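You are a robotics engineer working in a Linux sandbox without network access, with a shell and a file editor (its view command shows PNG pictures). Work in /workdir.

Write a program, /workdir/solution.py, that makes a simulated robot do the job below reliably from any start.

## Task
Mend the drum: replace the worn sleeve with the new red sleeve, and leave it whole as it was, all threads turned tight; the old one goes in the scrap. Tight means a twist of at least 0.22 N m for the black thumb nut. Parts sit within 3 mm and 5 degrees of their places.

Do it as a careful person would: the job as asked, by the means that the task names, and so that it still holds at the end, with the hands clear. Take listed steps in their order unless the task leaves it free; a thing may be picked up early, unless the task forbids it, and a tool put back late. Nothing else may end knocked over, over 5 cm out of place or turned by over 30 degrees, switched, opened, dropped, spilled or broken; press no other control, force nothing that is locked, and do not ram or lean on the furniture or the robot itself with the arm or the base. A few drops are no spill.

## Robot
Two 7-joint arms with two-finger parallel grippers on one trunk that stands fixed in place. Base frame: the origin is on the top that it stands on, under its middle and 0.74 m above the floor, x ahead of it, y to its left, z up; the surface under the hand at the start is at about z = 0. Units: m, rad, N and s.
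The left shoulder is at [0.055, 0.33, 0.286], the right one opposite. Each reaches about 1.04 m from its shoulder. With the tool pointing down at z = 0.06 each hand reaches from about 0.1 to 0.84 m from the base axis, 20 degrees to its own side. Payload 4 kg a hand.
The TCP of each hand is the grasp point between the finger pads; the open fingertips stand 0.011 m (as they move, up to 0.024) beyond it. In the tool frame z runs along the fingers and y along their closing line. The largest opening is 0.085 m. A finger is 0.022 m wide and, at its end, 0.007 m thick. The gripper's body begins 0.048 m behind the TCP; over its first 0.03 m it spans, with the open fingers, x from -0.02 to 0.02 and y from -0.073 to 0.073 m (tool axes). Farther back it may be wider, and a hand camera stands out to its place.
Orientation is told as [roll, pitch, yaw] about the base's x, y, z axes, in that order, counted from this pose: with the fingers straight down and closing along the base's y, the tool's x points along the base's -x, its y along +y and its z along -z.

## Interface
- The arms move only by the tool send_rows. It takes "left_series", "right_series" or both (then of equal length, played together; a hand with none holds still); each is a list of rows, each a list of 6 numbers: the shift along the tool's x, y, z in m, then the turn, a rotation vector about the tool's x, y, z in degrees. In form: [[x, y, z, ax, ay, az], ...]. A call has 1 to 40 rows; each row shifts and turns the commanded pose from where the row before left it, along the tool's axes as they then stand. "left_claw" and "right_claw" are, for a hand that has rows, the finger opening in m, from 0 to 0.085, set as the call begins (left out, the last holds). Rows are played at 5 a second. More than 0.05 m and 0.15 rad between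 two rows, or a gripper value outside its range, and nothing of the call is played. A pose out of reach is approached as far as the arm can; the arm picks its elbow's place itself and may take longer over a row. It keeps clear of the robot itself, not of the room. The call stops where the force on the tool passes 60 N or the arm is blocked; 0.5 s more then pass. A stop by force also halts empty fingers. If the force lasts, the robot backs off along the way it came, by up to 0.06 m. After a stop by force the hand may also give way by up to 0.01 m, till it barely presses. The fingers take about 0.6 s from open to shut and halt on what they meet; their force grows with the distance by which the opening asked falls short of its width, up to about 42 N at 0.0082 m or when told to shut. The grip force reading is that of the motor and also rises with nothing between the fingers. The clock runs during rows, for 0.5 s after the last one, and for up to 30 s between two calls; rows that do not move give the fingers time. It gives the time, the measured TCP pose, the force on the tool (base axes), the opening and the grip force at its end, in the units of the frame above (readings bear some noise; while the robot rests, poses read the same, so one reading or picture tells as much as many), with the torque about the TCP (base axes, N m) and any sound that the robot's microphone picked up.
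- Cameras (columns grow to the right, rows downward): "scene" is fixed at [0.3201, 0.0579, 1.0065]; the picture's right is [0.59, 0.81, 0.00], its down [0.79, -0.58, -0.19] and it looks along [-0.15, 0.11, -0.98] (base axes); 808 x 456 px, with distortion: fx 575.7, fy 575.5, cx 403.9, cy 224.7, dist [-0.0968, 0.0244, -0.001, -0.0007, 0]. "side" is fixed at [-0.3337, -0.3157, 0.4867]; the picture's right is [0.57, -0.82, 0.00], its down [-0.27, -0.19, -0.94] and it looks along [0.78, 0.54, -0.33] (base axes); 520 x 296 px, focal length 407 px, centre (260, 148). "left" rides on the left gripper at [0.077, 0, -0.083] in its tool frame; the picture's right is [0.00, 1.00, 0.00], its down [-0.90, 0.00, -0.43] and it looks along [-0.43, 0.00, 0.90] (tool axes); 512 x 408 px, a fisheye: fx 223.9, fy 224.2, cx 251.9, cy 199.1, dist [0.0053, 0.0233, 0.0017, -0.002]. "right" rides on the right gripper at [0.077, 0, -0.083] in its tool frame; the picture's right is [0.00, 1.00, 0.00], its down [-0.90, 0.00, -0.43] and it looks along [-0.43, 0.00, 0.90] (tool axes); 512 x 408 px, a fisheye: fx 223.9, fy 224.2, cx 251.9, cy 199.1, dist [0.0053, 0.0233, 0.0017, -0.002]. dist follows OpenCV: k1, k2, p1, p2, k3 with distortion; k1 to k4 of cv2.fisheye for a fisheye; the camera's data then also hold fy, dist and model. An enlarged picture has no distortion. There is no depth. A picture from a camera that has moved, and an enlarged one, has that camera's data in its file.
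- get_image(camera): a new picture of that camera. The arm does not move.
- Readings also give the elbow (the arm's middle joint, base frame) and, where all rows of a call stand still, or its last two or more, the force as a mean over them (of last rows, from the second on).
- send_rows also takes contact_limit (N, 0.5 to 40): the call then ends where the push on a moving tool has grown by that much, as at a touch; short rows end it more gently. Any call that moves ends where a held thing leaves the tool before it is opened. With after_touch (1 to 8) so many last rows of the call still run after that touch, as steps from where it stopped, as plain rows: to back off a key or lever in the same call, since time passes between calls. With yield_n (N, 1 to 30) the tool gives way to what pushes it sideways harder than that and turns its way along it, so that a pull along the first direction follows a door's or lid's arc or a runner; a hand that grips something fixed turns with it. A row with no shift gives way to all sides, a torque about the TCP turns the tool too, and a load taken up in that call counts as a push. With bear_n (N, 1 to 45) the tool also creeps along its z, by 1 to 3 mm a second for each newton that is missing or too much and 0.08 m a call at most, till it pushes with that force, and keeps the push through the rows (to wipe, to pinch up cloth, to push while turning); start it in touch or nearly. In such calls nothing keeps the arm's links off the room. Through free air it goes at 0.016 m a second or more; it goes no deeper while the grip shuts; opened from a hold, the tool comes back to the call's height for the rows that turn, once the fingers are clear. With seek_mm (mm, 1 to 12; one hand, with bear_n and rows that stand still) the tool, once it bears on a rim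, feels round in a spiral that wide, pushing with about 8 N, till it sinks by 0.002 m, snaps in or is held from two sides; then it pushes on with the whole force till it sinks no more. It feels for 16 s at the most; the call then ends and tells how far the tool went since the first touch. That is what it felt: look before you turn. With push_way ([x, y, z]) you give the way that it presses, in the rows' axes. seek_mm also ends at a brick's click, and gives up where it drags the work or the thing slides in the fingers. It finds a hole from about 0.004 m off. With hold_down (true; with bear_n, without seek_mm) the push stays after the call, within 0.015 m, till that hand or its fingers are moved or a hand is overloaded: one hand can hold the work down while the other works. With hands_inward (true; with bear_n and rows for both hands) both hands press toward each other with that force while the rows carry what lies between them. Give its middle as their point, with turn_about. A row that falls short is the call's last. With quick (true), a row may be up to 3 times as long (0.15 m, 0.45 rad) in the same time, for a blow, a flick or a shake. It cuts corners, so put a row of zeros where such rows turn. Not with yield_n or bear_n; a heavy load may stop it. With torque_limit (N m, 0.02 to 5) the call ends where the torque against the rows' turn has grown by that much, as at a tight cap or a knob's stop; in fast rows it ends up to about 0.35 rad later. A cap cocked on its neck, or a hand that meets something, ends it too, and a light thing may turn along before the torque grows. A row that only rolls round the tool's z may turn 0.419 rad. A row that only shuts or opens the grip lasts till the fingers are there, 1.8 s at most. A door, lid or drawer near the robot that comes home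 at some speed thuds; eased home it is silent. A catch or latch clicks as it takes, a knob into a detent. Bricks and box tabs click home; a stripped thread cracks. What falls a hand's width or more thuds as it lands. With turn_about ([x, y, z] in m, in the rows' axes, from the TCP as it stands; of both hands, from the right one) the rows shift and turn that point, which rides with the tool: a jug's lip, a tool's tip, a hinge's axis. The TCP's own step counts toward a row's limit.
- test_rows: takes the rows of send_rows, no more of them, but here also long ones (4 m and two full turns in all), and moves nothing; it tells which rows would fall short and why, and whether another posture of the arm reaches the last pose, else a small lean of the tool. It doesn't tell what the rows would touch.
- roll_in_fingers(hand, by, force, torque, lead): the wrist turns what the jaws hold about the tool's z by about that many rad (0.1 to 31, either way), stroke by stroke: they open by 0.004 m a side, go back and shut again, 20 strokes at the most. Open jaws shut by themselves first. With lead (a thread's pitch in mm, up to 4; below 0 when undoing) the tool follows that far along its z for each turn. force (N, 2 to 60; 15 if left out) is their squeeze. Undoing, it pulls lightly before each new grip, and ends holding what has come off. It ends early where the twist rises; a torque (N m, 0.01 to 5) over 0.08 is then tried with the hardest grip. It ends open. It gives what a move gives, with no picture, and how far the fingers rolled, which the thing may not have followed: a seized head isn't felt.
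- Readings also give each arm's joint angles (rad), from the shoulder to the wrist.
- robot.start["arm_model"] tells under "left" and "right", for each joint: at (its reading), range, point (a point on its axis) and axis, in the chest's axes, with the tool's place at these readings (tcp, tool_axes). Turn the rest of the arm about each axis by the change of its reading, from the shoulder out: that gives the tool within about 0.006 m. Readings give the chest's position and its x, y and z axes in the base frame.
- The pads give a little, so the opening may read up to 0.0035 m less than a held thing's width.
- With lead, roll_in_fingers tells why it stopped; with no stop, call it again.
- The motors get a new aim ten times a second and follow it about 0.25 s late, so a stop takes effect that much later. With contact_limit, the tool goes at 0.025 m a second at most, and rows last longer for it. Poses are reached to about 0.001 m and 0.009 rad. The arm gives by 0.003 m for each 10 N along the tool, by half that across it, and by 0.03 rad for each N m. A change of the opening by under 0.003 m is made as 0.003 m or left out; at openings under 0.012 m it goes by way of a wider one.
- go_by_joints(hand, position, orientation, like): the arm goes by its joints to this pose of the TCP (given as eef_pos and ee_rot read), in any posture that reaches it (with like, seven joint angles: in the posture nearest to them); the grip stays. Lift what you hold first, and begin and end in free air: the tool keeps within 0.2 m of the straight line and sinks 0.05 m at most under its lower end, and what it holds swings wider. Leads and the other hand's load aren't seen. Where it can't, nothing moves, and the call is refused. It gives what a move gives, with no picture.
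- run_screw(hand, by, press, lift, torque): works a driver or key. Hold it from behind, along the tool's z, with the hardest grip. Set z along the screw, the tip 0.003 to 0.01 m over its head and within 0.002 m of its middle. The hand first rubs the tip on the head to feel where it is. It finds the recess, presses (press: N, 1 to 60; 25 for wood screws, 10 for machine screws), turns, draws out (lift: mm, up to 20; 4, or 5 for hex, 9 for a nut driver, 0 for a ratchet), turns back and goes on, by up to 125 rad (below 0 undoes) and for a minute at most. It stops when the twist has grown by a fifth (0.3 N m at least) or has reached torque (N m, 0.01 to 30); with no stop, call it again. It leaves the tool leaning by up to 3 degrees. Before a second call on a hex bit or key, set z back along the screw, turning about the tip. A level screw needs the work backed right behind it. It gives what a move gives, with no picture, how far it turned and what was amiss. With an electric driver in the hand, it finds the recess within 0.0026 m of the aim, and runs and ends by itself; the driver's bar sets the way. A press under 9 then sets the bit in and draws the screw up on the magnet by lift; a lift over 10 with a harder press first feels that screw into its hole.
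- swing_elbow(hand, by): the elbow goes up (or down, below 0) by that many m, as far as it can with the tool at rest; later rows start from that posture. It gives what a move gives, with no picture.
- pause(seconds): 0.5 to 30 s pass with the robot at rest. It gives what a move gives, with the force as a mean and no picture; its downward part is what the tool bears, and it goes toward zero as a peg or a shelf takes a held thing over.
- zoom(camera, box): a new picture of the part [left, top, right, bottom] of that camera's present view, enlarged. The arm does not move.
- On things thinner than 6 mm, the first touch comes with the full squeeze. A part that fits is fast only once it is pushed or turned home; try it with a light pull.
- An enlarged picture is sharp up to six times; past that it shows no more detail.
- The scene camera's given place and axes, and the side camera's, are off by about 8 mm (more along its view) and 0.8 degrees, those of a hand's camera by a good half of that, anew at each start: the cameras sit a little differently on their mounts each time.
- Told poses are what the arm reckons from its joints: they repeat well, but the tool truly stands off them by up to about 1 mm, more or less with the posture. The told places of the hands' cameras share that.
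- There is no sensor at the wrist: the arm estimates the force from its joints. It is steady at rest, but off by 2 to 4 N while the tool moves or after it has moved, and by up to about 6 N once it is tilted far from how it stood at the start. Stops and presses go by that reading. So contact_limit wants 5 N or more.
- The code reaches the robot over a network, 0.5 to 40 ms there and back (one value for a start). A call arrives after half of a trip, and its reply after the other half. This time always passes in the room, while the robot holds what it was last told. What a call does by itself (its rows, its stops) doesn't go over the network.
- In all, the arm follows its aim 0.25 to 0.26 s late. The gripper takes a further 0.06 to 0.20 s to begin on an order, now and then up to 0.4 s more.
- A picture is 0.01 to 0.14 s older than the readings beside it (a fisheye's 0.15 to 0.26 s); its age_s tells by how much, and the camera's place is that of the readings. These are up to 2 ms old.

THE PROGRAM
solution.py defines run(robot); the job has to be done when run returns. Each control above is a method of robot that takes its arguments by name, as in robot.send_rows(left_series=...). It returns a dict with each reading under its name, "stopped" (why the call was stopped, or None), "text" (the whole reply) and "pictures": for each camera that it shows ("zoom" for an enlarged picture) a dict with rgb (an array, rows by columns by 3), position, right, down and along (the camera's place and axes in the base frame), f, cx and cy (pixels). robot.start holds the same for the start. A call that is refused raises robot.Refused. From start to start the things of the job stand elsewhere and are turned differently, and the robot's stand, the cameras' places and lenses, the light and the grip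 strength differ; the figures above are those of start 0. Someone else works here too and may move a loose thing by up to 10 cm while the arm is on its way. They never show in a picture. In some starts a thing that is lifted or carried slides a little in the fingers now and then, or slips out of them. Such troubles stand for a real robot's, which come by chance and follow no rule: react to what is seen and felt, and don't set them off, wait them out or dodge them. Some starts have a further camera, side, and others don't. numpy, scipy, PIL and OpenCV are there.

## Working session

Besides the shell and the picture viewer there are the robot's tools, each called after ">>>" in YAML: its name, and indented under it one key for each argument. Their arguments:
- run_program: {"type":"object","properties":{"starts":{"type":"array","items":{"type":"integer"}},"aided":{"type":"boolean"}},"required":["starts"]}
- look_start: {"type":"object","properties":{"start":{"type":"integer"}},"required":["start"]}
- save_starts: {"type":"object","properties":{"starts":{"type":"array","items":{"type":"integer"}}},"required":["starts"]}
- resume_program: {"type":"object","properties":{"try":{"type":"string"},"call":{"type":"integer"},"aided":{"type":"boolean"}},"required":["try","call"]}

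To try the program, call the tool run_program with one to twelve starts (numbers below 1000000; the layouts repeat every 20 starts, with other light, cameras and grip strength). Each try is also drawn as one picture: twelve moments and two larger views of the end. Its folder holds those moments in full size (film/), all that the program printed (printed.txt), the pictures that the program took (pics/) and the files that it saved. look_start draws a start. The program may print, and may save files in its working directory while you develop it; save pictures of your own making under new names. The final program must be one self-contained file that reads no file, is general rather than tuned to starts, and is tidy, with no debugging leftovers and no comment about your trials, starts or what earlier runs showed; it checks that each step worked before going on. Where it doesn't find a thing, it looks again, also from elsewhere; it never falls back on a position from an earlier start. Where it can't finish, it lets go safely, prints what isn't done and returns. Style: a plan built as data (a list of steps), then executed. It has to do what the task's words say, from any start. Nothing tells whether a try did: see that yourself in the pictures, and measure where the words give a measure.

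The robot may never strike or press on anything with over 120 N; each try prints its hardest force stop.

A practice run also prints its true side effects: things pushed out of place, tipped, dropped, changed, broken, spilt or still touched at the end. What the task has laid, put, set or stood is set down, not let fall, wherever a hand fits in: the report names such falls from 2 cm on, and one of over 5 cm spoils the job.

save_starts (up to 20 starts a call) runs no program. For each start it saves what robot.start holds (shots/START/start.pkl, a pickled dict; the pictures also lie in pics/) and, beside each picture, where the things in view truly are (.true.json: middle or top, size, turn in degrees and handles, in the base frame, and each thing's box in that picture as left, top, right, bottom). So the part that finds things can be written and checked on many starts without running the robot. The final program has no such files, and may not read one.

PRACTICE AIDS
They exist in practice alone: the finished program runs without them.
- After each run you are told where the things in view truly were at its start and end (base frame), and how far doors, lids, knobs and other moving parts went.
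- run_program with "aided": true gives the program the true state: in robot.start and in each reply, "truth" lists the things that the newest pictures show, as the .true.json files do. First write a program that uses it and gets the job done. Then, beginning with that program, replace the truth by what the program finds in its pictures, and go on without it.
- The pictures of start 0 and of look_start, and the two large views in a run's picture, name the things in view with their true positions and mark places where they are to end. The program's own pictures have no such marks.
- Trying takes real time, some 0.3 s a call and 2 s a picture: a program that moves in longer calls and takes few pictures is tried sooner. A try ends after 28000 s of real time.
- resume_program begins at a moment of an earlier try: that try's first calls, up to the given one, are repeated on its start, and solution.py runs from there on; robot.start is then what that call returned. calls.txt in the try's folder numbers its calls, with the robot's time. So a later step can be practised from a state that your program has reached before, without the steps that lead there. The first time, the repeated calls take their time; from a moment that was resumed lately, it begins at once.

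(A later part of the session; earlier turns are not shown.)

View /workdir/pics/m.png

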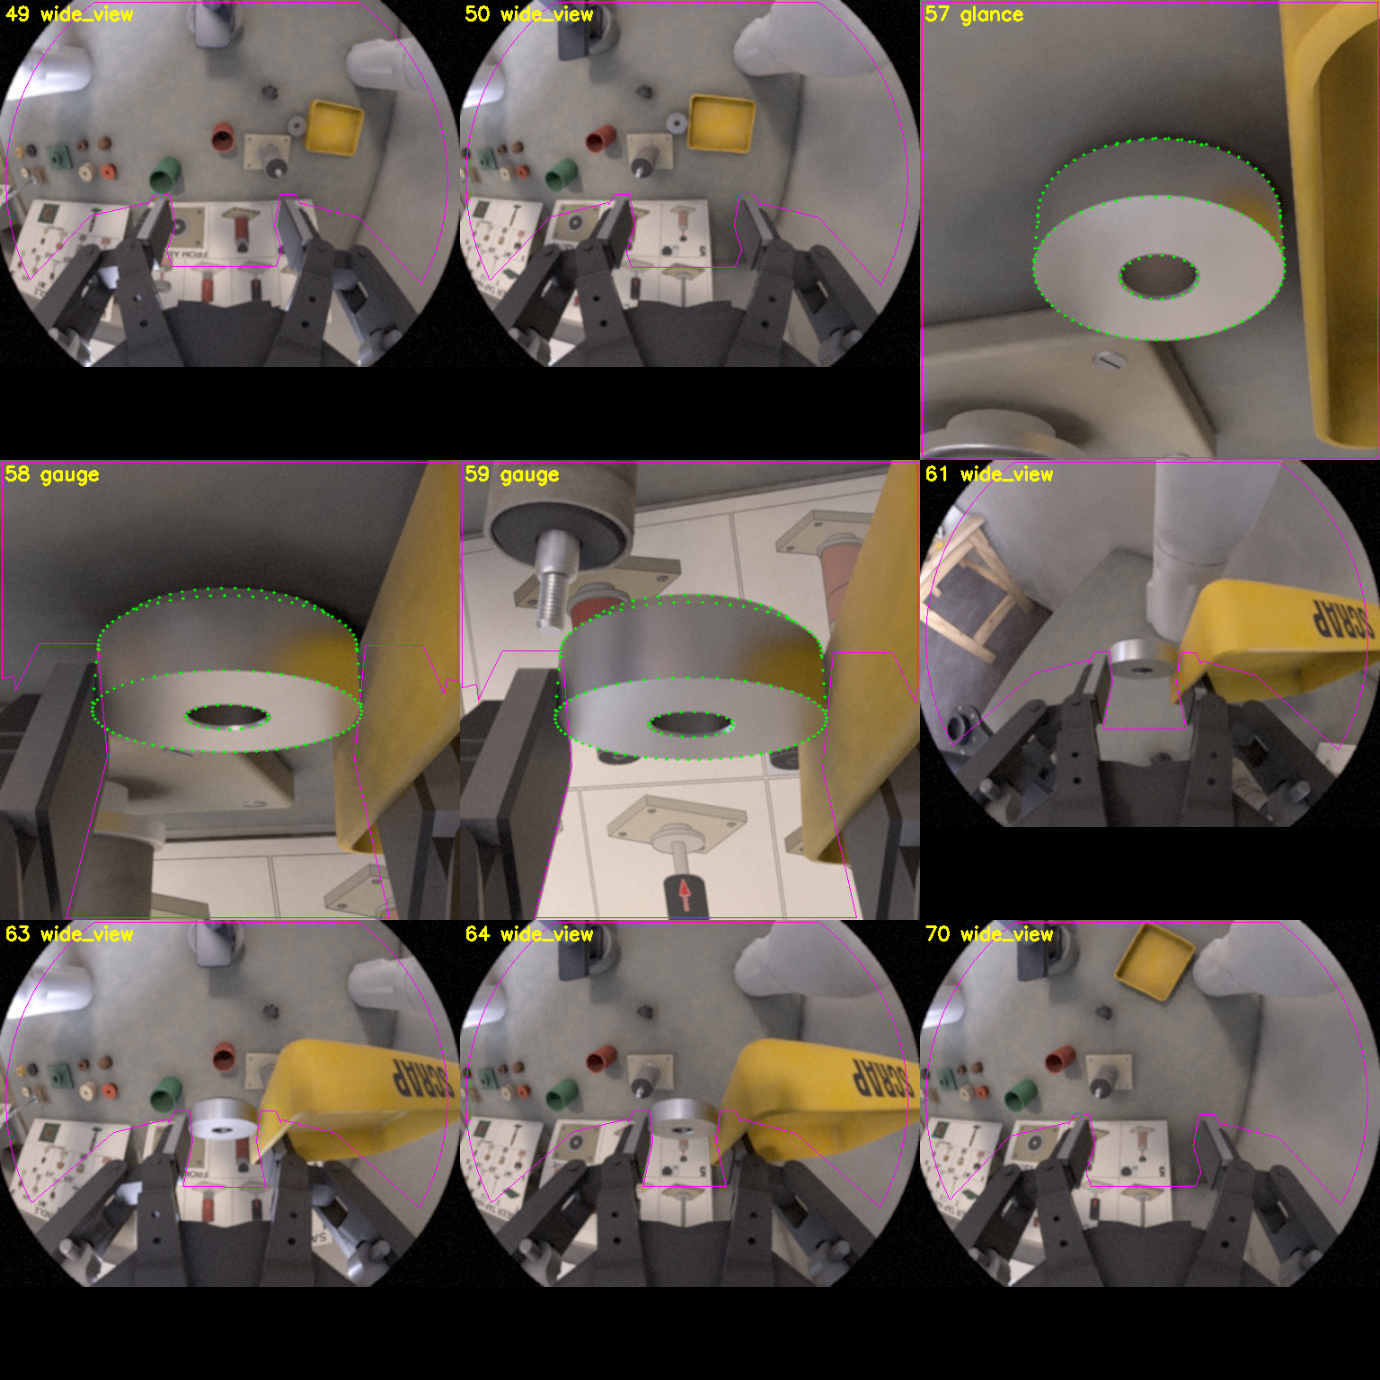

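```bash
cd /workdir && for r in runs/0{08,09,1?}_*; do [ -f $r/log.txt ] && grep -B3 "Slipped" $r/log.txt | grep -v "practice" | sed 's/   */ /g; s/\[ /[/g' | cut -c1-150 | sed "s|^|$(basename $r) |" ; done | head -90
```

```text
015_start1  463.2 #167 send 5 pos [204.7 50.9 24. ] F [-0.2 -0.8 1.3] Tz 0.04 w 42.8 g 31 el 0.61 _claw=0.035 
015_start1  463.2 gauge washer pic 57 q 0.83 hold [-0.4 -0.6 17. ] tilt -0.4 world [203.9 50.7 7. ] foot -0.0 true [205. 51. 7.] 0
015_start1  465.1 #169 send 16 pos [205.5 50.9 100.6] F [-0.6 -0.2 1.2] Tz -0.07 w 34.0 g 0 el 0.65 stopped in row 7 (right hand): the held thing left the tool; 
015_start1  465.1 !! TROUBLE Slipped stopped in row 7 (right hand): the held thing left the tool; the commanded pose is now the measured one
017_start1  363.0 still_there on the bench True
017_start1  363.0 landing cost 0.00 yaw -0.52 lean -1 [205. 50. 0.]
017_start1  368.6 #141 send 28 pos [206.2 51.3 74.8] F [-0.3 -0.4 1.7] Tz 0.21 w 0.0 g 32 el 0.64 limit=10 stopped in row 25 (right hand): the held thing left th
017_start1  368.6 !! TROUBLE Slipped stopped in row 25 (right hand): the held thing left the tool; the commanded pose is now the measured one
017_start1 --
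017_start1 1032.4 !! TROUBLE Trouble stopped in row 3 (right hand): the torque grew by the amount asked; the commanded pose is now the measured one
017_start1 1032.4 == let go safely
017_start1 1034.3 #444 send 6 pos [324.1 110.3 190. ] F [-0.5 0.5 0.6] Tz -0.06 w 0.0 g 30 el 0.61 stopped in row 6 (right hand): the held thing left the tool; t
017_start1 1034.3 !! TROUBLE Slipped stopped in row 6 (right hand): the held thing left the tool; the commanded pose is now the measured one
017_start11 1040.4 !! TROUBLE Trouble stopped in row 7 (right hand): the torque grew by the amount asked; the commanded pose is now the measured one
017_start11 1040.4 == let go safely
017_start11 1041.7 #434 send 6 pos [198.5 -38.1 189.7] F [-1.4 0.2 1.7] Tz 0.03 w 0.0 g 27 el 0.70 stopped in row 5 (right hand): the held thing left the tool; th
017_start11 1041.7 !! TROUBLE Slipped stopped in row 5 (right hand): the held thing left the tool; the commanded pose is now the measured one
017_start17  871.6 #377 send 5 pos [202.1 -46.4 154.5] F [0.7 1. 2.9] Tz -0.34 w 32.8 g 37 el 0.68 stopped in row 4 (right hand): the force on the tool passed its
017_start17  871.6 !! TROUBLE Trouble stopped in row 4 (right hand): the force on the tool passed its limit at 60 N (the readings are from after the stop); the co
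017_start17  872.6 #378 send 5 pos [202.1 -46.9 189.4] F [-0.4 -1.2 1.7] Tz -0.21 w 14.5 g 3 el 0.69 stopped in row 4 (right hand): the held thing left the tool; 
017_start17  872.6 !! TROUBLE Slipped stopped in row 4 (right hand): the held thing left the tool; the commanded pose is now the measured one
018_start1  369.2 #154 send 5 pos [323.7 109. 123.5] F [-0.5 -0.2 1. ] Tz 0.04 w 42.8 g 31 el 0.61 _claw=0.035 
018_start1  369.2 gauge washer pic 32 q 0.79 hold [0.6 -0.6 16.8] tilt -0.6 world [323.4 109.8 106.7] foot 99.6 true [324. 110. 107.] 0
018_start1  371.2 #156 send 16 pos [324.4 108.9 157.8] F [-0.1 -0.8 1.7] Tz -0.18 w 34.0 g 0 el 0.62 limit=15 stopped in row 8 (right hand): the held thing left 
018_start1  371.2 !! TROUBLE Slipped stopped in row 8 (right hand): the held thing left the tool; the commanded pose is now the measured one
018_start14  476.4 #223 send 8 pos [364.4 72.4 25.9] F [-0.8 -1.3 1.6] Tz 0.08 w 66.8 g 0 el 0.53 limit=7 
018_start14  477.5 #224 send 3 pos [364.5 72.5 26. ] F [-0.7 -1.3 1.7] Tz 0.09 w 66.8 g 0 el 0.53 
018_start14  479.4 #225 send 5 pos [364.4 72.5 26. ] F [-0.8 -1.4 1.7] Tz 0.08 w 34.8 g 0 el 0.53 _claw=0.035 
018_start14  479.4 !! TROUBLE Slipped the washer is not in the fingers
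019_start9  320.4 still_there on the bench True
019_start9  320.4 landing cost 0.04 yaw -3.40 lean -0 [360. -20. 0.]
019_start9  322.5 #133 send 27 pos [363.9 -20.7 155.2] F [0.1 0.8 -1.1] Tz 0.08 w 0.0 g 27 el 0.14 -0.14 0.65 limit=10 stopped in row 8 (right hand): the held th
019_start9  322.5 !! TROUBLE Slipped stopped in row 8 (right hand): the held thing left the tool; the commanded pose is now the measured one
```

```bash
cd /workdir && for s in 15 31 33 37; do echo "=== $s"; grep -v " send \| swin \| gauge \|still_th\|landing\|go_b" runs/022_start$s/log.txt | sed 's/   */ /g; s/\[ /[/g' | cut -c1-150 | tail -22; done
```

```text
=== 15
1407.8 test_rows right hand would fall short: row 4, 5, 6, 7, 8 (row 4: the arm would meet the robot's body; short by 0.04 m and 0.279 rad; another po
1407.8 test_rows right hand would fall short: row 4, 5, 6, 7, 8, 9 (row 4: the arm would meet the robot's body; short by 0.04 m and 0.279 rad; another
1407.8 test_rows right hand would fall short: row 4, 5, 6, 7, 8, 9 (row 4: the arm would meet the robot's body; short by 0.05 m and 0.332 rad; another
1407.8 test_rows right hand would fall short: row 4, 5, 6, 7, 8 (row 4: the arm would meet the robot's body; short by 0.05 m and 0.332 rad; another po
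1407.8 test_rows right hand would fall short: row 4, 5, 6, 7, 8 (row 4: the arm would meet the robot's body; short by 0.05 m and 0.332 rad; another po
1407.8 test_rows right hand would fall short: row 4, 5, 6, 7, 8 (row 4: the arm would meet the robot's body; short by 0.026 m and 0.14 rad; another po
1407.8 test_rows right hand would fall short: row 4, 5, 6, 7, 8 (row 4: the arm would meet the robot's body; short by 0.026 m and 0.14 rad; another po
1407.8 test_rows right hand would fall short: row 4, 5, 6, 7, 8, 9 (row 4: the arm would meet the robot's body; short by 0.026 m and 0.14 rad; another
1407.8 test_rows right hand would fall short: row 4, 5, 6, 7, 8, 9, 10, 11, 12, 13, 14, 15, 16, 17, 18, 19 (row 4: the arm would meet the robot's body
1407.8 test_rows right hand would fall short: row 3, 4, 5, 6, 7, 8 (row 3: the arm would meet the robot's body; short by 0.055 m and 0.367 rad; anothe
1407.8 test_rows right hand would fall short: row 4, 5, 6, 7, 8 (row 4: the arm would meet the robot's body; short by 0.026 m and 0.157 rad; another p
1407.8 test_rows right hand would fall short: row 3, 4, 5, 6, 7, 8, 9, 10, 11, 12, 13, 14 (row 3: the arm would meet the robot's body; short by 0.022 
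1407.8 test_rows right hand would fall short: row 4, 5, 6, 7, 8, 9 (row 4: the arm would meet the robot's body; short by 0.058 m and 0.401 rad; anothe
1407.8 test_rows right hand would fall short: row 3, 4, 5, 6, 7, 8, 9, 10, 11, 12, 13 (row 3: the arm would meet the robot's body; short by 0.019 m an
1407.8 test_rows right hand would fall short: row 3, 4, 5, 6, 7, 8, 9, 10, 11, 12, 13, 14, 15, 16, 17 (row 3: the arm would meet the robot's body; sho
1407.8 test_rows right hand would fall short: row 4, 5, 6, 7, 8, 9, 10 (row 4: the arm would meet the robot's body; short by 0.063 m and 0.419 rad; an
1407.8 test_rows right hand would fall short: row 4, 5, 6, 7, 8, 9, 10, 11, 12, 13, 14 (row 4: the arm would meet the robot's body; short by 0.054 m a
1407.8 test_rows right hand would fall short: row 4, 5, 6, 7, 8, 9, 10, 11, 12, 13, 14 (row 4: the arm would meet the robot's body; short by 0.061 m a
1407.8 test_rows right hand would fall short: row 4, 5, 6, 7, 8, 9, 10, 11, 12, 13, 14, 15 (row 4: the arm would meet the robot's body; short by 0.013
1407.8 test_rows right hand would fall short: row 4, 5, 6, 7, 8, 9, 10, 11, 12, 13, 14, 15 (row 4: the arm would meet the robot's body; short by 0.014
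1407.8 !! TROUBLE Trouble there is no way to take the nut
1407.8 == let go safely
=== 31
 652.5 test_rows right hand would fall short: row 5, 6, 7 (row 5: joint 4 at its end (1 is at the shoulder); short by 0.011 m and 0.0 rad; another pos
 652.5 test_rows right hand would fall short: row 5, 6, 7 (row 5: joint 4 at its end (1 is at the shoulder); short by 0.018 m and 0.0 rad; another pos
 652.5 grip red sleeve cost 138.08 yaw -0.28 lean 38
 664.6 glance red sleeve pic 94 q 0.84 world [110.4 -178.4 21.2] tilt 89.7 true [110. -179. 21.] 90
 685.6 !! TROUBLE Trouble something is in the way of the fingers at the red sleeve
 685.6 test_rows right hand would fall short: row 4, 5, 6 (row 4: joint 4 at its end (1 is at the shoulder); short by 0.011 m and 0.0 rad; another pos
 685.6 test_rows right hand would fall short: row 4, 5, 6 (row 4: joint 4 at its end (1 is at the shoulder); short by 0.011 m and 0.0 rad; another pos
 685.6 test_rows right hand would fall short: row 4, 5, 6 (row 4: joint 4 at its end (1 is at the shoulder); short by 0.011 m and 0.0 rad; another pos
 685.6 test_rows right hand would fall short: row 4, 5, 6 (row 4: joint 4 at its end (1 is at the shoulder); short by 0.027 m and 0.0 rad; another pos
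 685.6 test_rows right hand would fall short: row 4, 5, 6 (row 4: joint 4 at its end (1 is at the shoulder); short by 0.027 m and 0.0 rad; another pos
 685.6 test_rows right hand would fall short: row 4, 5, 6 (row 4: joint 4 at its end (1 is at the shoulder); short by 0.027 m and 0.0 rad; another pos
 685.6 test_rows right hand would fall short: row 5 (row 5: joint 4 at its end (1 is at the shoulder); short by 0.048 m and 0.0 rad; another posture o
 685.6 test_rows right hand would fall short: row 5 (row 5: joint 4 at its end (1 is at the shoulder); short by 0.048 m and 0.0 rad; another posture o
 685.6 test_rows right hand would fall short: row 5 (row 5: joint 4 at its end (1 is at the shoulder); short by 0.048 m and 0.0 rad; another posture o
 685.6 test_rows right hand would fall short: row 5, 6, 7 (row 5: joint 4 at its end (1 is at the shoulder); short by 0.011 m and 0.0 rad; another pos
 685.6 test_rows right hand would fall short: row 5, 6, 7, 15 (row 5: joint 4 at its end (1 is at the shoulder); short by 0.011 m and 0.0 rad; another
 685.6 test_rows right hand would fall short: row 5, 6, 7 (row 5: joint 4 at its end (1 is at the shoulder); short by 0.011 m and 0.0 rad; another pos
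 685.6 test_rows right hand would fall short: row 5, 6, 7 (row 5: joint 4 at its end (1 is at the shoulder); short by 0.018 m and 0.0 rad; another pos
 685.6 grip red sleeve cost 142.67 yaw -0.30 lean 38
 697.6 glance red sleeve pic 101 q 0.84 world [110.4 -178.3 21.2] tilt 89.7 true [110. -179. 21.] 90
 719.6 !! TROUBLE Trouble something is in the way of the fingers at the red sleeve
 719.6 == let go safely
=== 33
 431.2 == set the washer aside
 433.9 grip washer cost 0.09 yaw -1.05 lean -12
 438.0 glance washer pic 45 q 0.79 world [203.1 -46.2 106.4] tilt 0.3 true [202. -46. 107.] 0
 451.5 ## DROP washer [170.4 18.5 172.3]
 453.0 !! TROUBLE Slipped dropped for practice
 480.8 examine washer pic 56 q 0.80 world [172.6 15.4 7.1] tilt 0.2 true [171. 15. 7.] 0 [175. 20. 0.]
 480.8 grip washer cost 1.60 yaw -1.83 lean -25
 493.0 glance washer pic 57 q 0.84 world [172.3 14.2 6.8] tilt 0.1 true [171. 15. 7.] 0
 517.2 !! TROUBLE Trouble something is in the way of the fingers at the washer
 517.2 grip washer cost 1.67 yaw -1.83 lean -25
 526.0 glance washer pic 64 q 0.85 world [172.3 14.4 6.6] tilt 0.1 true [171. 15. 7.] 0
 550.2 !! TROUBLE Trouble something is in the way of the fingers at the washer
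 550.2 grip washer cost 1.68 yaw -1.83 lean -25
 559.0 glance washer pic 71 q 0.84 world [172.2 14.2 6.5] tilt 0.1 true [171. 15. 7.] 0
 583.4 !! TROUBLE Trouble something is in the way of the fingers at the washer
 583.4 grip washer cost 1.70 yaw -1.83 lean -25
 592.2 glance washer pic 78 q 0.84 world [172.4 14. 6.5] tilt 0.1 true [171. 15. 7.] 0
 616.4 !! TROUBLE Trouble something is in the way of the fingers at the washer
 616.4 grip washer cost 1.71 yaw -1.83 lean -25
 625.1 glance washer pic 85 q 0.84 world [172.3 14.1 6.5] tilt 0.1 true [171. 15. 7.] 0
 633.4 !! TROUBLE Slipped stopped in row 3 (right hand): the held thing left the tool; the commanded pose is now the measured one
 635.1 == let go safely
=== 37
 435.7 test_rows right hand would fall short: row 9, 10, 11, 12, 13, 14, 15, 16, 17, 18, 19, 20, 21, 22, 23, 24, 25, 26 (row 9: the arm would meet the
 435.7 test_rows right hand would fall short: row 9, 10, 11, 12, 13, 14, 15, 16, 17, 18, 19, 20, 21, 22, 23, 24, 25, 26 (row 9: the arm would meet the
 435.7 test_rows right hand would fall short: row 6, 7, 8, 9, 10, 11, 12, 13, 14, 15, 16, 17, 18, 19 (row 6: the arm would meet the robot's body; shor
 435.7 test_rows right hand would fall short: row 6, 7, 8, 9, 10, 11, 12, 13, 14, 15, 16 (row 6: the arm would meet the robot's body; short by 0.012 m
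 435.7 test_rows right hand would fall short: row 6, 7, 8, 9, 10, 11, 12, 13, 14, 15, 16, 17, 18, 19 (row 6: the arm would meet the robot's body; shor
 435.7 test_rows right hand would fall short: row 7, 8, 9, 10, 11, 12, 13, 14, 15, 16, 17, 18, 19, 20 (row 7: the arm would meet the robot's body; sho
 435.7 test_rows right hand would fall short: row 7, 8, 9, 10, 11, 12, 13, 14, 15, 16, 17, 18 (row 7: the arm would meet the robot's body; short by 0.
 435.7 test_rows right hand would fall short: row 7, 8, 9, 10, 11, 12, 13, 14, 15, 16, 17 (row 7: the arm would meet the robot's body; short by 0.027 
 435.7 test_rows right hand would fall short: row 9, 10, 11, 12, 13, 14, 15, 16, 17, 18, 19, 20, 21, 22, 23, 24, 25, 26, 27, 28 (row 9: the arm would 
 435.7 test_rows right hand would fall short: row 10, 11, 12, 13, 14, 15, 16, 17, 18, 19, 20, 21, 22, 23, 24, 26, 27, 28, 29, 30, 31, 32 (row 10: the 
 435.7 test_rows right hand would fall short: row 9, 10, 11, 12, 13, 14, 15, 16, 17, 18, 19, 20, 21, 22, 23, 24, 25, 26, 27, 28 (row 9: the arm would 
 435.7 test_rows right hand would fall short: row 7, 8, 9, 10, 11, 12, 13, 14, 15, 16, 17, 18 (row 7: the arm would meet the robot's body; short by 0.
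 435.7 test_rows right hand would fall short: row 3, 4, 5, 6, 7, 8, 9, 10 (row 3: the arm would meet the robot's body; short by 0.025 m and 0.052 rad;
 435.7 test_rows right hand would fall short: row 5, 6, 7, 8, 9, 10, 11 (row 5: the arm would meet the robot's body; short by 0.034 m and 0.192 rad; a
 435.7 test_rows right hand would fall short: row 10, 11, 12, 13, 14, 15, 16, 17, 18, 19, 20, 21, 22, 23, 24, 26, 27, 28, 29, 30, 31, 32 (row 10: the 
 435.7 test_rows right hand would fall short: row 8, 9, 10, 11, 12, 13, 14, 15, 16, 17, 18, 19, 20, 21, 22 (row 8: the arm would meet the robot's body
 435.7 test_rows right hand would fall short: row 3, 4, 5, 6, 7, 8, 9, 10 (row 3: the arm would meet the robot's body; short by 0.032 m and 0.07 rad; 
 435.7 test_rows right hand would fall short: row 4, 5, 6, 7, 8, 9, 10 (row 4: the arm would meet the robot's body; short by 0.032 m and 0.175 rad; an
 435.7 test_rows right hand would fall short: row 4, 5, 6, 7, 8, 9, 10, 11 (row 4: the arm would meet the robot's body; short by 0.046 m and 0.244 rad
 435.7 test_rows right hand would fall short: row 3, 4, 5, 6, 7, 8, 9, 10 (row 3: the arm would meet the robot's body; short by 0.038 m and 0.07 rad; 
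 435.7 !! TROUBLE Trouble there is no way to take the nut
 435.7 == let go safely
```

```bash
cd /workdir && grep -v " send \| swin \|still_th\|go_b" runs/022_start37/log.txt | sed 's/   */ /g; s/\[ /[/g' | cut -c1-170 | awk '/DROP/{f=1} f' | head -40; cat dev/stat_ex.py; python dev/stat_ex.py 01 02 2>&1 | tail -30
```

```text
 345.5 ## DROP nut [189.2 85.4 52.1]
 347.1 !! TROUBLE Slipped dropped for practice
 377.6 examine nut pic 36 q 0.56 world [208.7 19.9 15.1] tilt 47.7 true [207. 24. 18.] 151 [210. 30. 0.]
 385.6 examine nut pic 38 q 0.60 world [-42.2 -344.1 18.7] tilt 44.5 true [207. 24. 18.] 151 [-30. -330. 0.]
 393.1 examine nut pic 41 q 0.46 world [205.3 -44.5 147.3] tilt 28.1 true [207. 24. 18.] 151 [202.2 -46.6 0. ]
 399.4 examine nut pic 43 q 0.47 world [-180.2 -395. 15.1] tilt 47.8 true [207. 24. 18.] 151 [-150. -390. 0.]
 410.1 examine nut pic 46 q 0.32 NONE true [207. 24. 18.] 151 [480. -255. 0.]
 420.0 examine nut pic 49 q 0.35 NONE true [207. 24. 18.] 151 [645. -55. 0.]
 429.1 examine nut pic 52 q 0.49 world [-81.6 -288.4 17.2] tilt 91.9 true [207. 24. 18.] 151 [-75. -280. 0.]
 435.7 examine nut pic 54 q 0.51 world [116.3 -434.5 15. ] tilt 50.2 true [207. 24. 18.] 151 [110. -450. 0.]
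 435.7 test_rows right hand would fall short: row 3, 4, 5, 6, 7, 8, 9 (row 3: the arm would meet the robot's body; short by 0.019 m and 0.052 rad; another posture of the 
 435.7 test_rows right hand would fall short: row 3, 4, 5, 6, 7, 8, 9, 10 (row 3: the arm would meet the robot's body; short by 0.019 m and 0.052 rad; another posture of 
 435.7 test_rows right hand would fall short: row 3, 4, 5, 6, 7, 8, 9 (row 3: the arm would meet the robot's body; short by 0.019 m and 0.052 rad; another posture of the 
 435.7 test_rows right hand would fall short: row 9, 10, 11, 12, 13, 14, 15, 16, 17, 18, 19, 20, 21, 22, 23, 24, 25, 26, 27 (row 9: the arm would meet the robot's body; s
 435.7 test_rows right hand would fall short: row 9, 10, 11, 12, 13, 14, 15, 16, 17, 18, 19, 20, 21, 22, 23, 24, 25, 26 (row 9: the arm would meet the robot's body; short
 435.7 test_rows right hand would fall short: row 9, 10, 11, 12, 13, 14, 15, 16, 17, 18, 19, 20, 21, 22, 23, 24, 25, 26 (row 9: the arm would meet the robot's body; short
 435.7 test_rows right hand would fall short: row 6, 7, 8, 9, 10, 11, 12, 13, 14, 15, 16, 17, 18, 19 (row 6: the arm would meet the robot's body; short by 0.012 m and 0.1
 435.7 test_rows right hand would fall short: row 6, 7, 8, 9, 10, 11, 12, 13, 14, 15, 16 (row 6: the arm would meet the robot's body; short by 0.012 m and 0.14 rad; anoth
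 435.7 test_rows right hand would fall short: row 6, 7, 8, 9, 10, 11, 12, 13, 14, 15, 16, 17, 18, 19 (row 6: the arm would meet the robot's body; short by 0.012 m and 0.1
 435.7 test_rows right hand would fall short: row 7, 8, 9, 10, 11, 12, 13, 14, 15, 16, 17, 18, 19, 20 (row 7: the arm would meet the robot's body; short by 0.027 m and 0.
 435.7 test_rows right hand would fall short: row 7, 8, 9, 10, 11, 12, 13, 14, 15, 16, 17, 18 (row 7: the arm would meet the robot's body; short by 0.027 m and 0.314 rad;
 435.7 test_rows right hand would fall short: row 7, 8, 9, 10, 11, 12, 13, 14, 15, 16, 17 (row 7: the arm would meet the robot's body; short by 0.027 m and 0.314 rad; ano
 435.7 test_rows right hand would fall short: row 9, 10, 11, 12, 13, 14, 15, 16, 17, 18, 19, 20, 21, 22, 23, 24, 25, 26, 27, 28 (row 9: the arm would meet the robot's bod
 435.7 test_rows right hand would fall short: row 10, 11, 12, 13, 14, 15, 16, 17, 18, 19, 20, 21, 22, 23, 24, 26, 27, 28, 29, 30, 31, 32 (row 10: the arm would meet the r
 435.7 test_rows right hand would fall short: row 9, 10, 11, 12, 13, 14, 15, 16, 17, 18, 19, 20, 21, 22, 23, 24, 25, 26, 27, 28 (row 9: the arm would meet the robot's bod
 435.7 test_rows right hand would fall short: row 7, 8, 9, 10, 11, 12, 13, 14, 15, 16, 17, 18 (row 7: the arm would meet the robot's body; short by 0.014 m and 0.157 rad;
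 435.7 test_rows right hand would fall short: row 3, 4, 5, 6, 7, 8, 9, 10 (row 3: the arm would meet the robot's body; short by 0.025 m and 0.052 rad; another posture of 
 435.7 test_rows right hand would fall short: row 5, 6, 7, 8, 9, 10, 11 (row 5: the arm would meet the robot's body; short by 0.034 m and 0.192 rad; another posture of th
 435.7 test_rows right hand would fall short: row 10, 11, 12, 13, 14, 15, 16, 17, 18, 19, 20, 21, 22, 23, 24, 26, 27, 28, 29, 30, 31, 32 (row 10: the arm would meet the r
 435.7 test_rows right hand would fall short: row 8, 9, 10, 11, 12, 13, 14, 15, 16, 17, 18, 19, 20, 21, 22 (row 8: the arm would meet the robot's body; short by 0.048 m a
 435.7 test_rows right hand would fall short: row 3, 4, 5, 6, 7, 8, 9, 10 (row 3: the arm would meet the robot's body; short by 0.032 m and 0.07 rad; another posture of t
 435.7 test_rows right hand would fall short: row 4, 5, 6, 7, 8, 9, 10 (row 4: the arm would meet the robot's body; short by 0.032 m and 0.175 rad; another posture of the
 435.7 test_rows right hand would fall short: row 4, 5, 6, 7, 8, 9, 10, 11 (row 4: the arm would meet the robot's body; short by 0.046 m and 0.244 rad; another posture of
 435.7 test_rows right hand would fall short: row 3, 4, 5, 6, 7, 8, 9, 10 (row 3: the arm would meet the robot's body; short by 0.038 m and 0.07 rad; another posture of t
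 435.7 !! TROUBLE Trouble there is no way to take the nut
 435.7 test_rows right hand would fall short: row 3, 4, 5, 6, 7, 8, 9 (row 3: the arm would meet the robot's body; short by 0.019 m and 0.052 rad; another posture of the 
 435.7 test_rows right hand would fall short: row 3, 4, 5, 6, 7, 8, 9, 10 (row 3: the arm would meet the robot's body; short by 0.019 m and 0.052 rad; another posture of 
 435.7 test_rows right hand would fall short: row 3, 4, 5, 6, 7, 8, 9 (row 3: the arm would meet the robot's body; short by 0.019 m and 0.052 rad; another posture of the 
 435.7 test_rows right hand would fall short: row 9, 10, 11, 12, 13, 14, 15, 16, 17, 18, 19, 20, 21, 22, 23, 24, 25, 26, 27 (row 9: the arm would meet the robot's body; s
 435.7 test_rows right hand would fall short: row 9, 10, 11, 12, 13, 14, 15, 16, 17, 18, 19, 20, 21, 22, 23, 24, 25, 26 (row 9: the arm would meet the robot's body; short
import re,glob,sys,numpy as np,collections
D=collections.defaultdict(list)
for f in sorted(sum([glob.glob(f'/workdir/runs/{p}*/log.txt') for p in sys.argv[1:]],[])):
    for l in open(f):
        m=re.search(r' (examine|glance|gauge) (.*) pic (\d+) q (\S+) .*?world \[(.*?)\].*true \[(.*?)\] (\S+)',l)
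        if m:
            w,t=[np.array(m[i].split(),float) for i in (5,6)]
            D[m[1],m[2],'ok' if np.linalg.norm(w-t)<5 else 'BAD'].append((float(m[4]),f.split('/')[-2],m[3]))
for k in sorted(D):
    v=sorted(D[k]); print(k,len(v),[x[0] for x in v[:5]],'...',v[-1][0], v[-3:] if k[2]=='BAD' else v[0][1:])
('examine', 'nut', 'BAD') 33 [0.45, 0.45, 0.45, 0.46, 0.46] ... 0.6 [(0.56, '022_start37', '36'), (0.58, '022_start15', '276'), (0.6, '022_start37', '38')]
('examine', 'nut', 'ok') 15 [0.67, 0.7, 0.72, 0.73, 0.73] ... 0.81 ('022_start18', '36')
('examine', 'red sleeve', 'ok') 48 [0.77, 0.78, 0.78, 0.8, 0.81] ... 0.9 ('019_start8', '22')
('examine', 'washer', 'BAD') 21 [0.5, 0.51, 0.51, 0.51, 0.52] ... 0.6 [(0.58, '022_start18', '112'), (0.58, '022_start18', '127'), (0.6, '022_start18', '82')]
('examine', 'washer', 'ok') 13 [0.52, 0.63, 0.63, 0.71, 0.73] ... 0.81 ('020_start19', '65')
('examine', 'worn sleeve', 'BAD') 1 [0.57] ... 0.57 [(0.57, '022_start34', '65')]
('examine', 'worn sleeve', 'ok') 20 [0.53, 0.64, 0.79, 0.8, 0.81] ... 0.88 ('020_start16', '53')
('gauge', 'nut', 'BAD') 7 [0.55, 0.62, 0.62, 0.63, 0.63] ... 0.64 [(0.63, '022_start15', '248'), (0.64, '022_start15', '235'), (0.64, '022_start15', '245')]
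('gauge', 'nut', 'ok') 379 [0.47, 0.49, 0.5, 0.51, 0.58] ... 0.92 ('020_start19', '95')
('gauge', 'red sleeve', 'BAD') 1 [0.83] ... 0.83 [(0.83, '011_start2', '48')]
('gauge', 'red sleeve', 'ok') 186 [0.45, 0.48, 0.5, 0.5, 0.51] ... 0.92 ('020_start15', '95')
('gauge', 'washer', 'BAD') 2 [0.64, 0.66] ... 0.66 [(0.64, '022_start18', '100'), (0.66, '022_start18', '99')]
('gauge', 'washer', 'ok') 313 [0.41, 0.41, 0.43, 0.45, 0.45] ... 0.88 ('017_start17', '37')
('gauge', 'worn sleeve', 'BAD') 1 [0.65] ... 0.65 [(0.65, '022_start31', '57')]
('gauge', 'worn sleeve', 'ok') 162 [0.46, 0.47, 0.48, 0.49, 0.49] ... 0.88 ('020_start15', '56')
('glance', 'nut', 'BAD') 1 [0.5] ... 0.5 [(0.5, '022_start15', '233')]
('glance', 'nut', 'ok') 288 [0.71, 0.72, 0.73, 0.75, 0.75] ... 0.9 ('022_start18', '37')
('glance', 'red sleeve', 'ok') 82 [0.78, 0.79, 0.81, 0.81, 0.82] ... 0.91 ('020_start31', '106')
('glance', 'washer', 'BAD') 3 [0.56, 0.61, 0.61] ... 0.61 [(0.56, '022_start18', '169'), (0.61, '022_start18', '162'), (0.61, '022_start18', '98')]
('glance', 'washer', 'ok') 134 [0.64, 0.67, 0.7, 0.7, 0.7] ... 0.89 ('020_start19', '66')
('glance', 'worn sleeve', 'ok') 64 [0.57, 0.7, 0.71, 0.72, 0.73] ... 0.9 ('020_start31', '73')
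```

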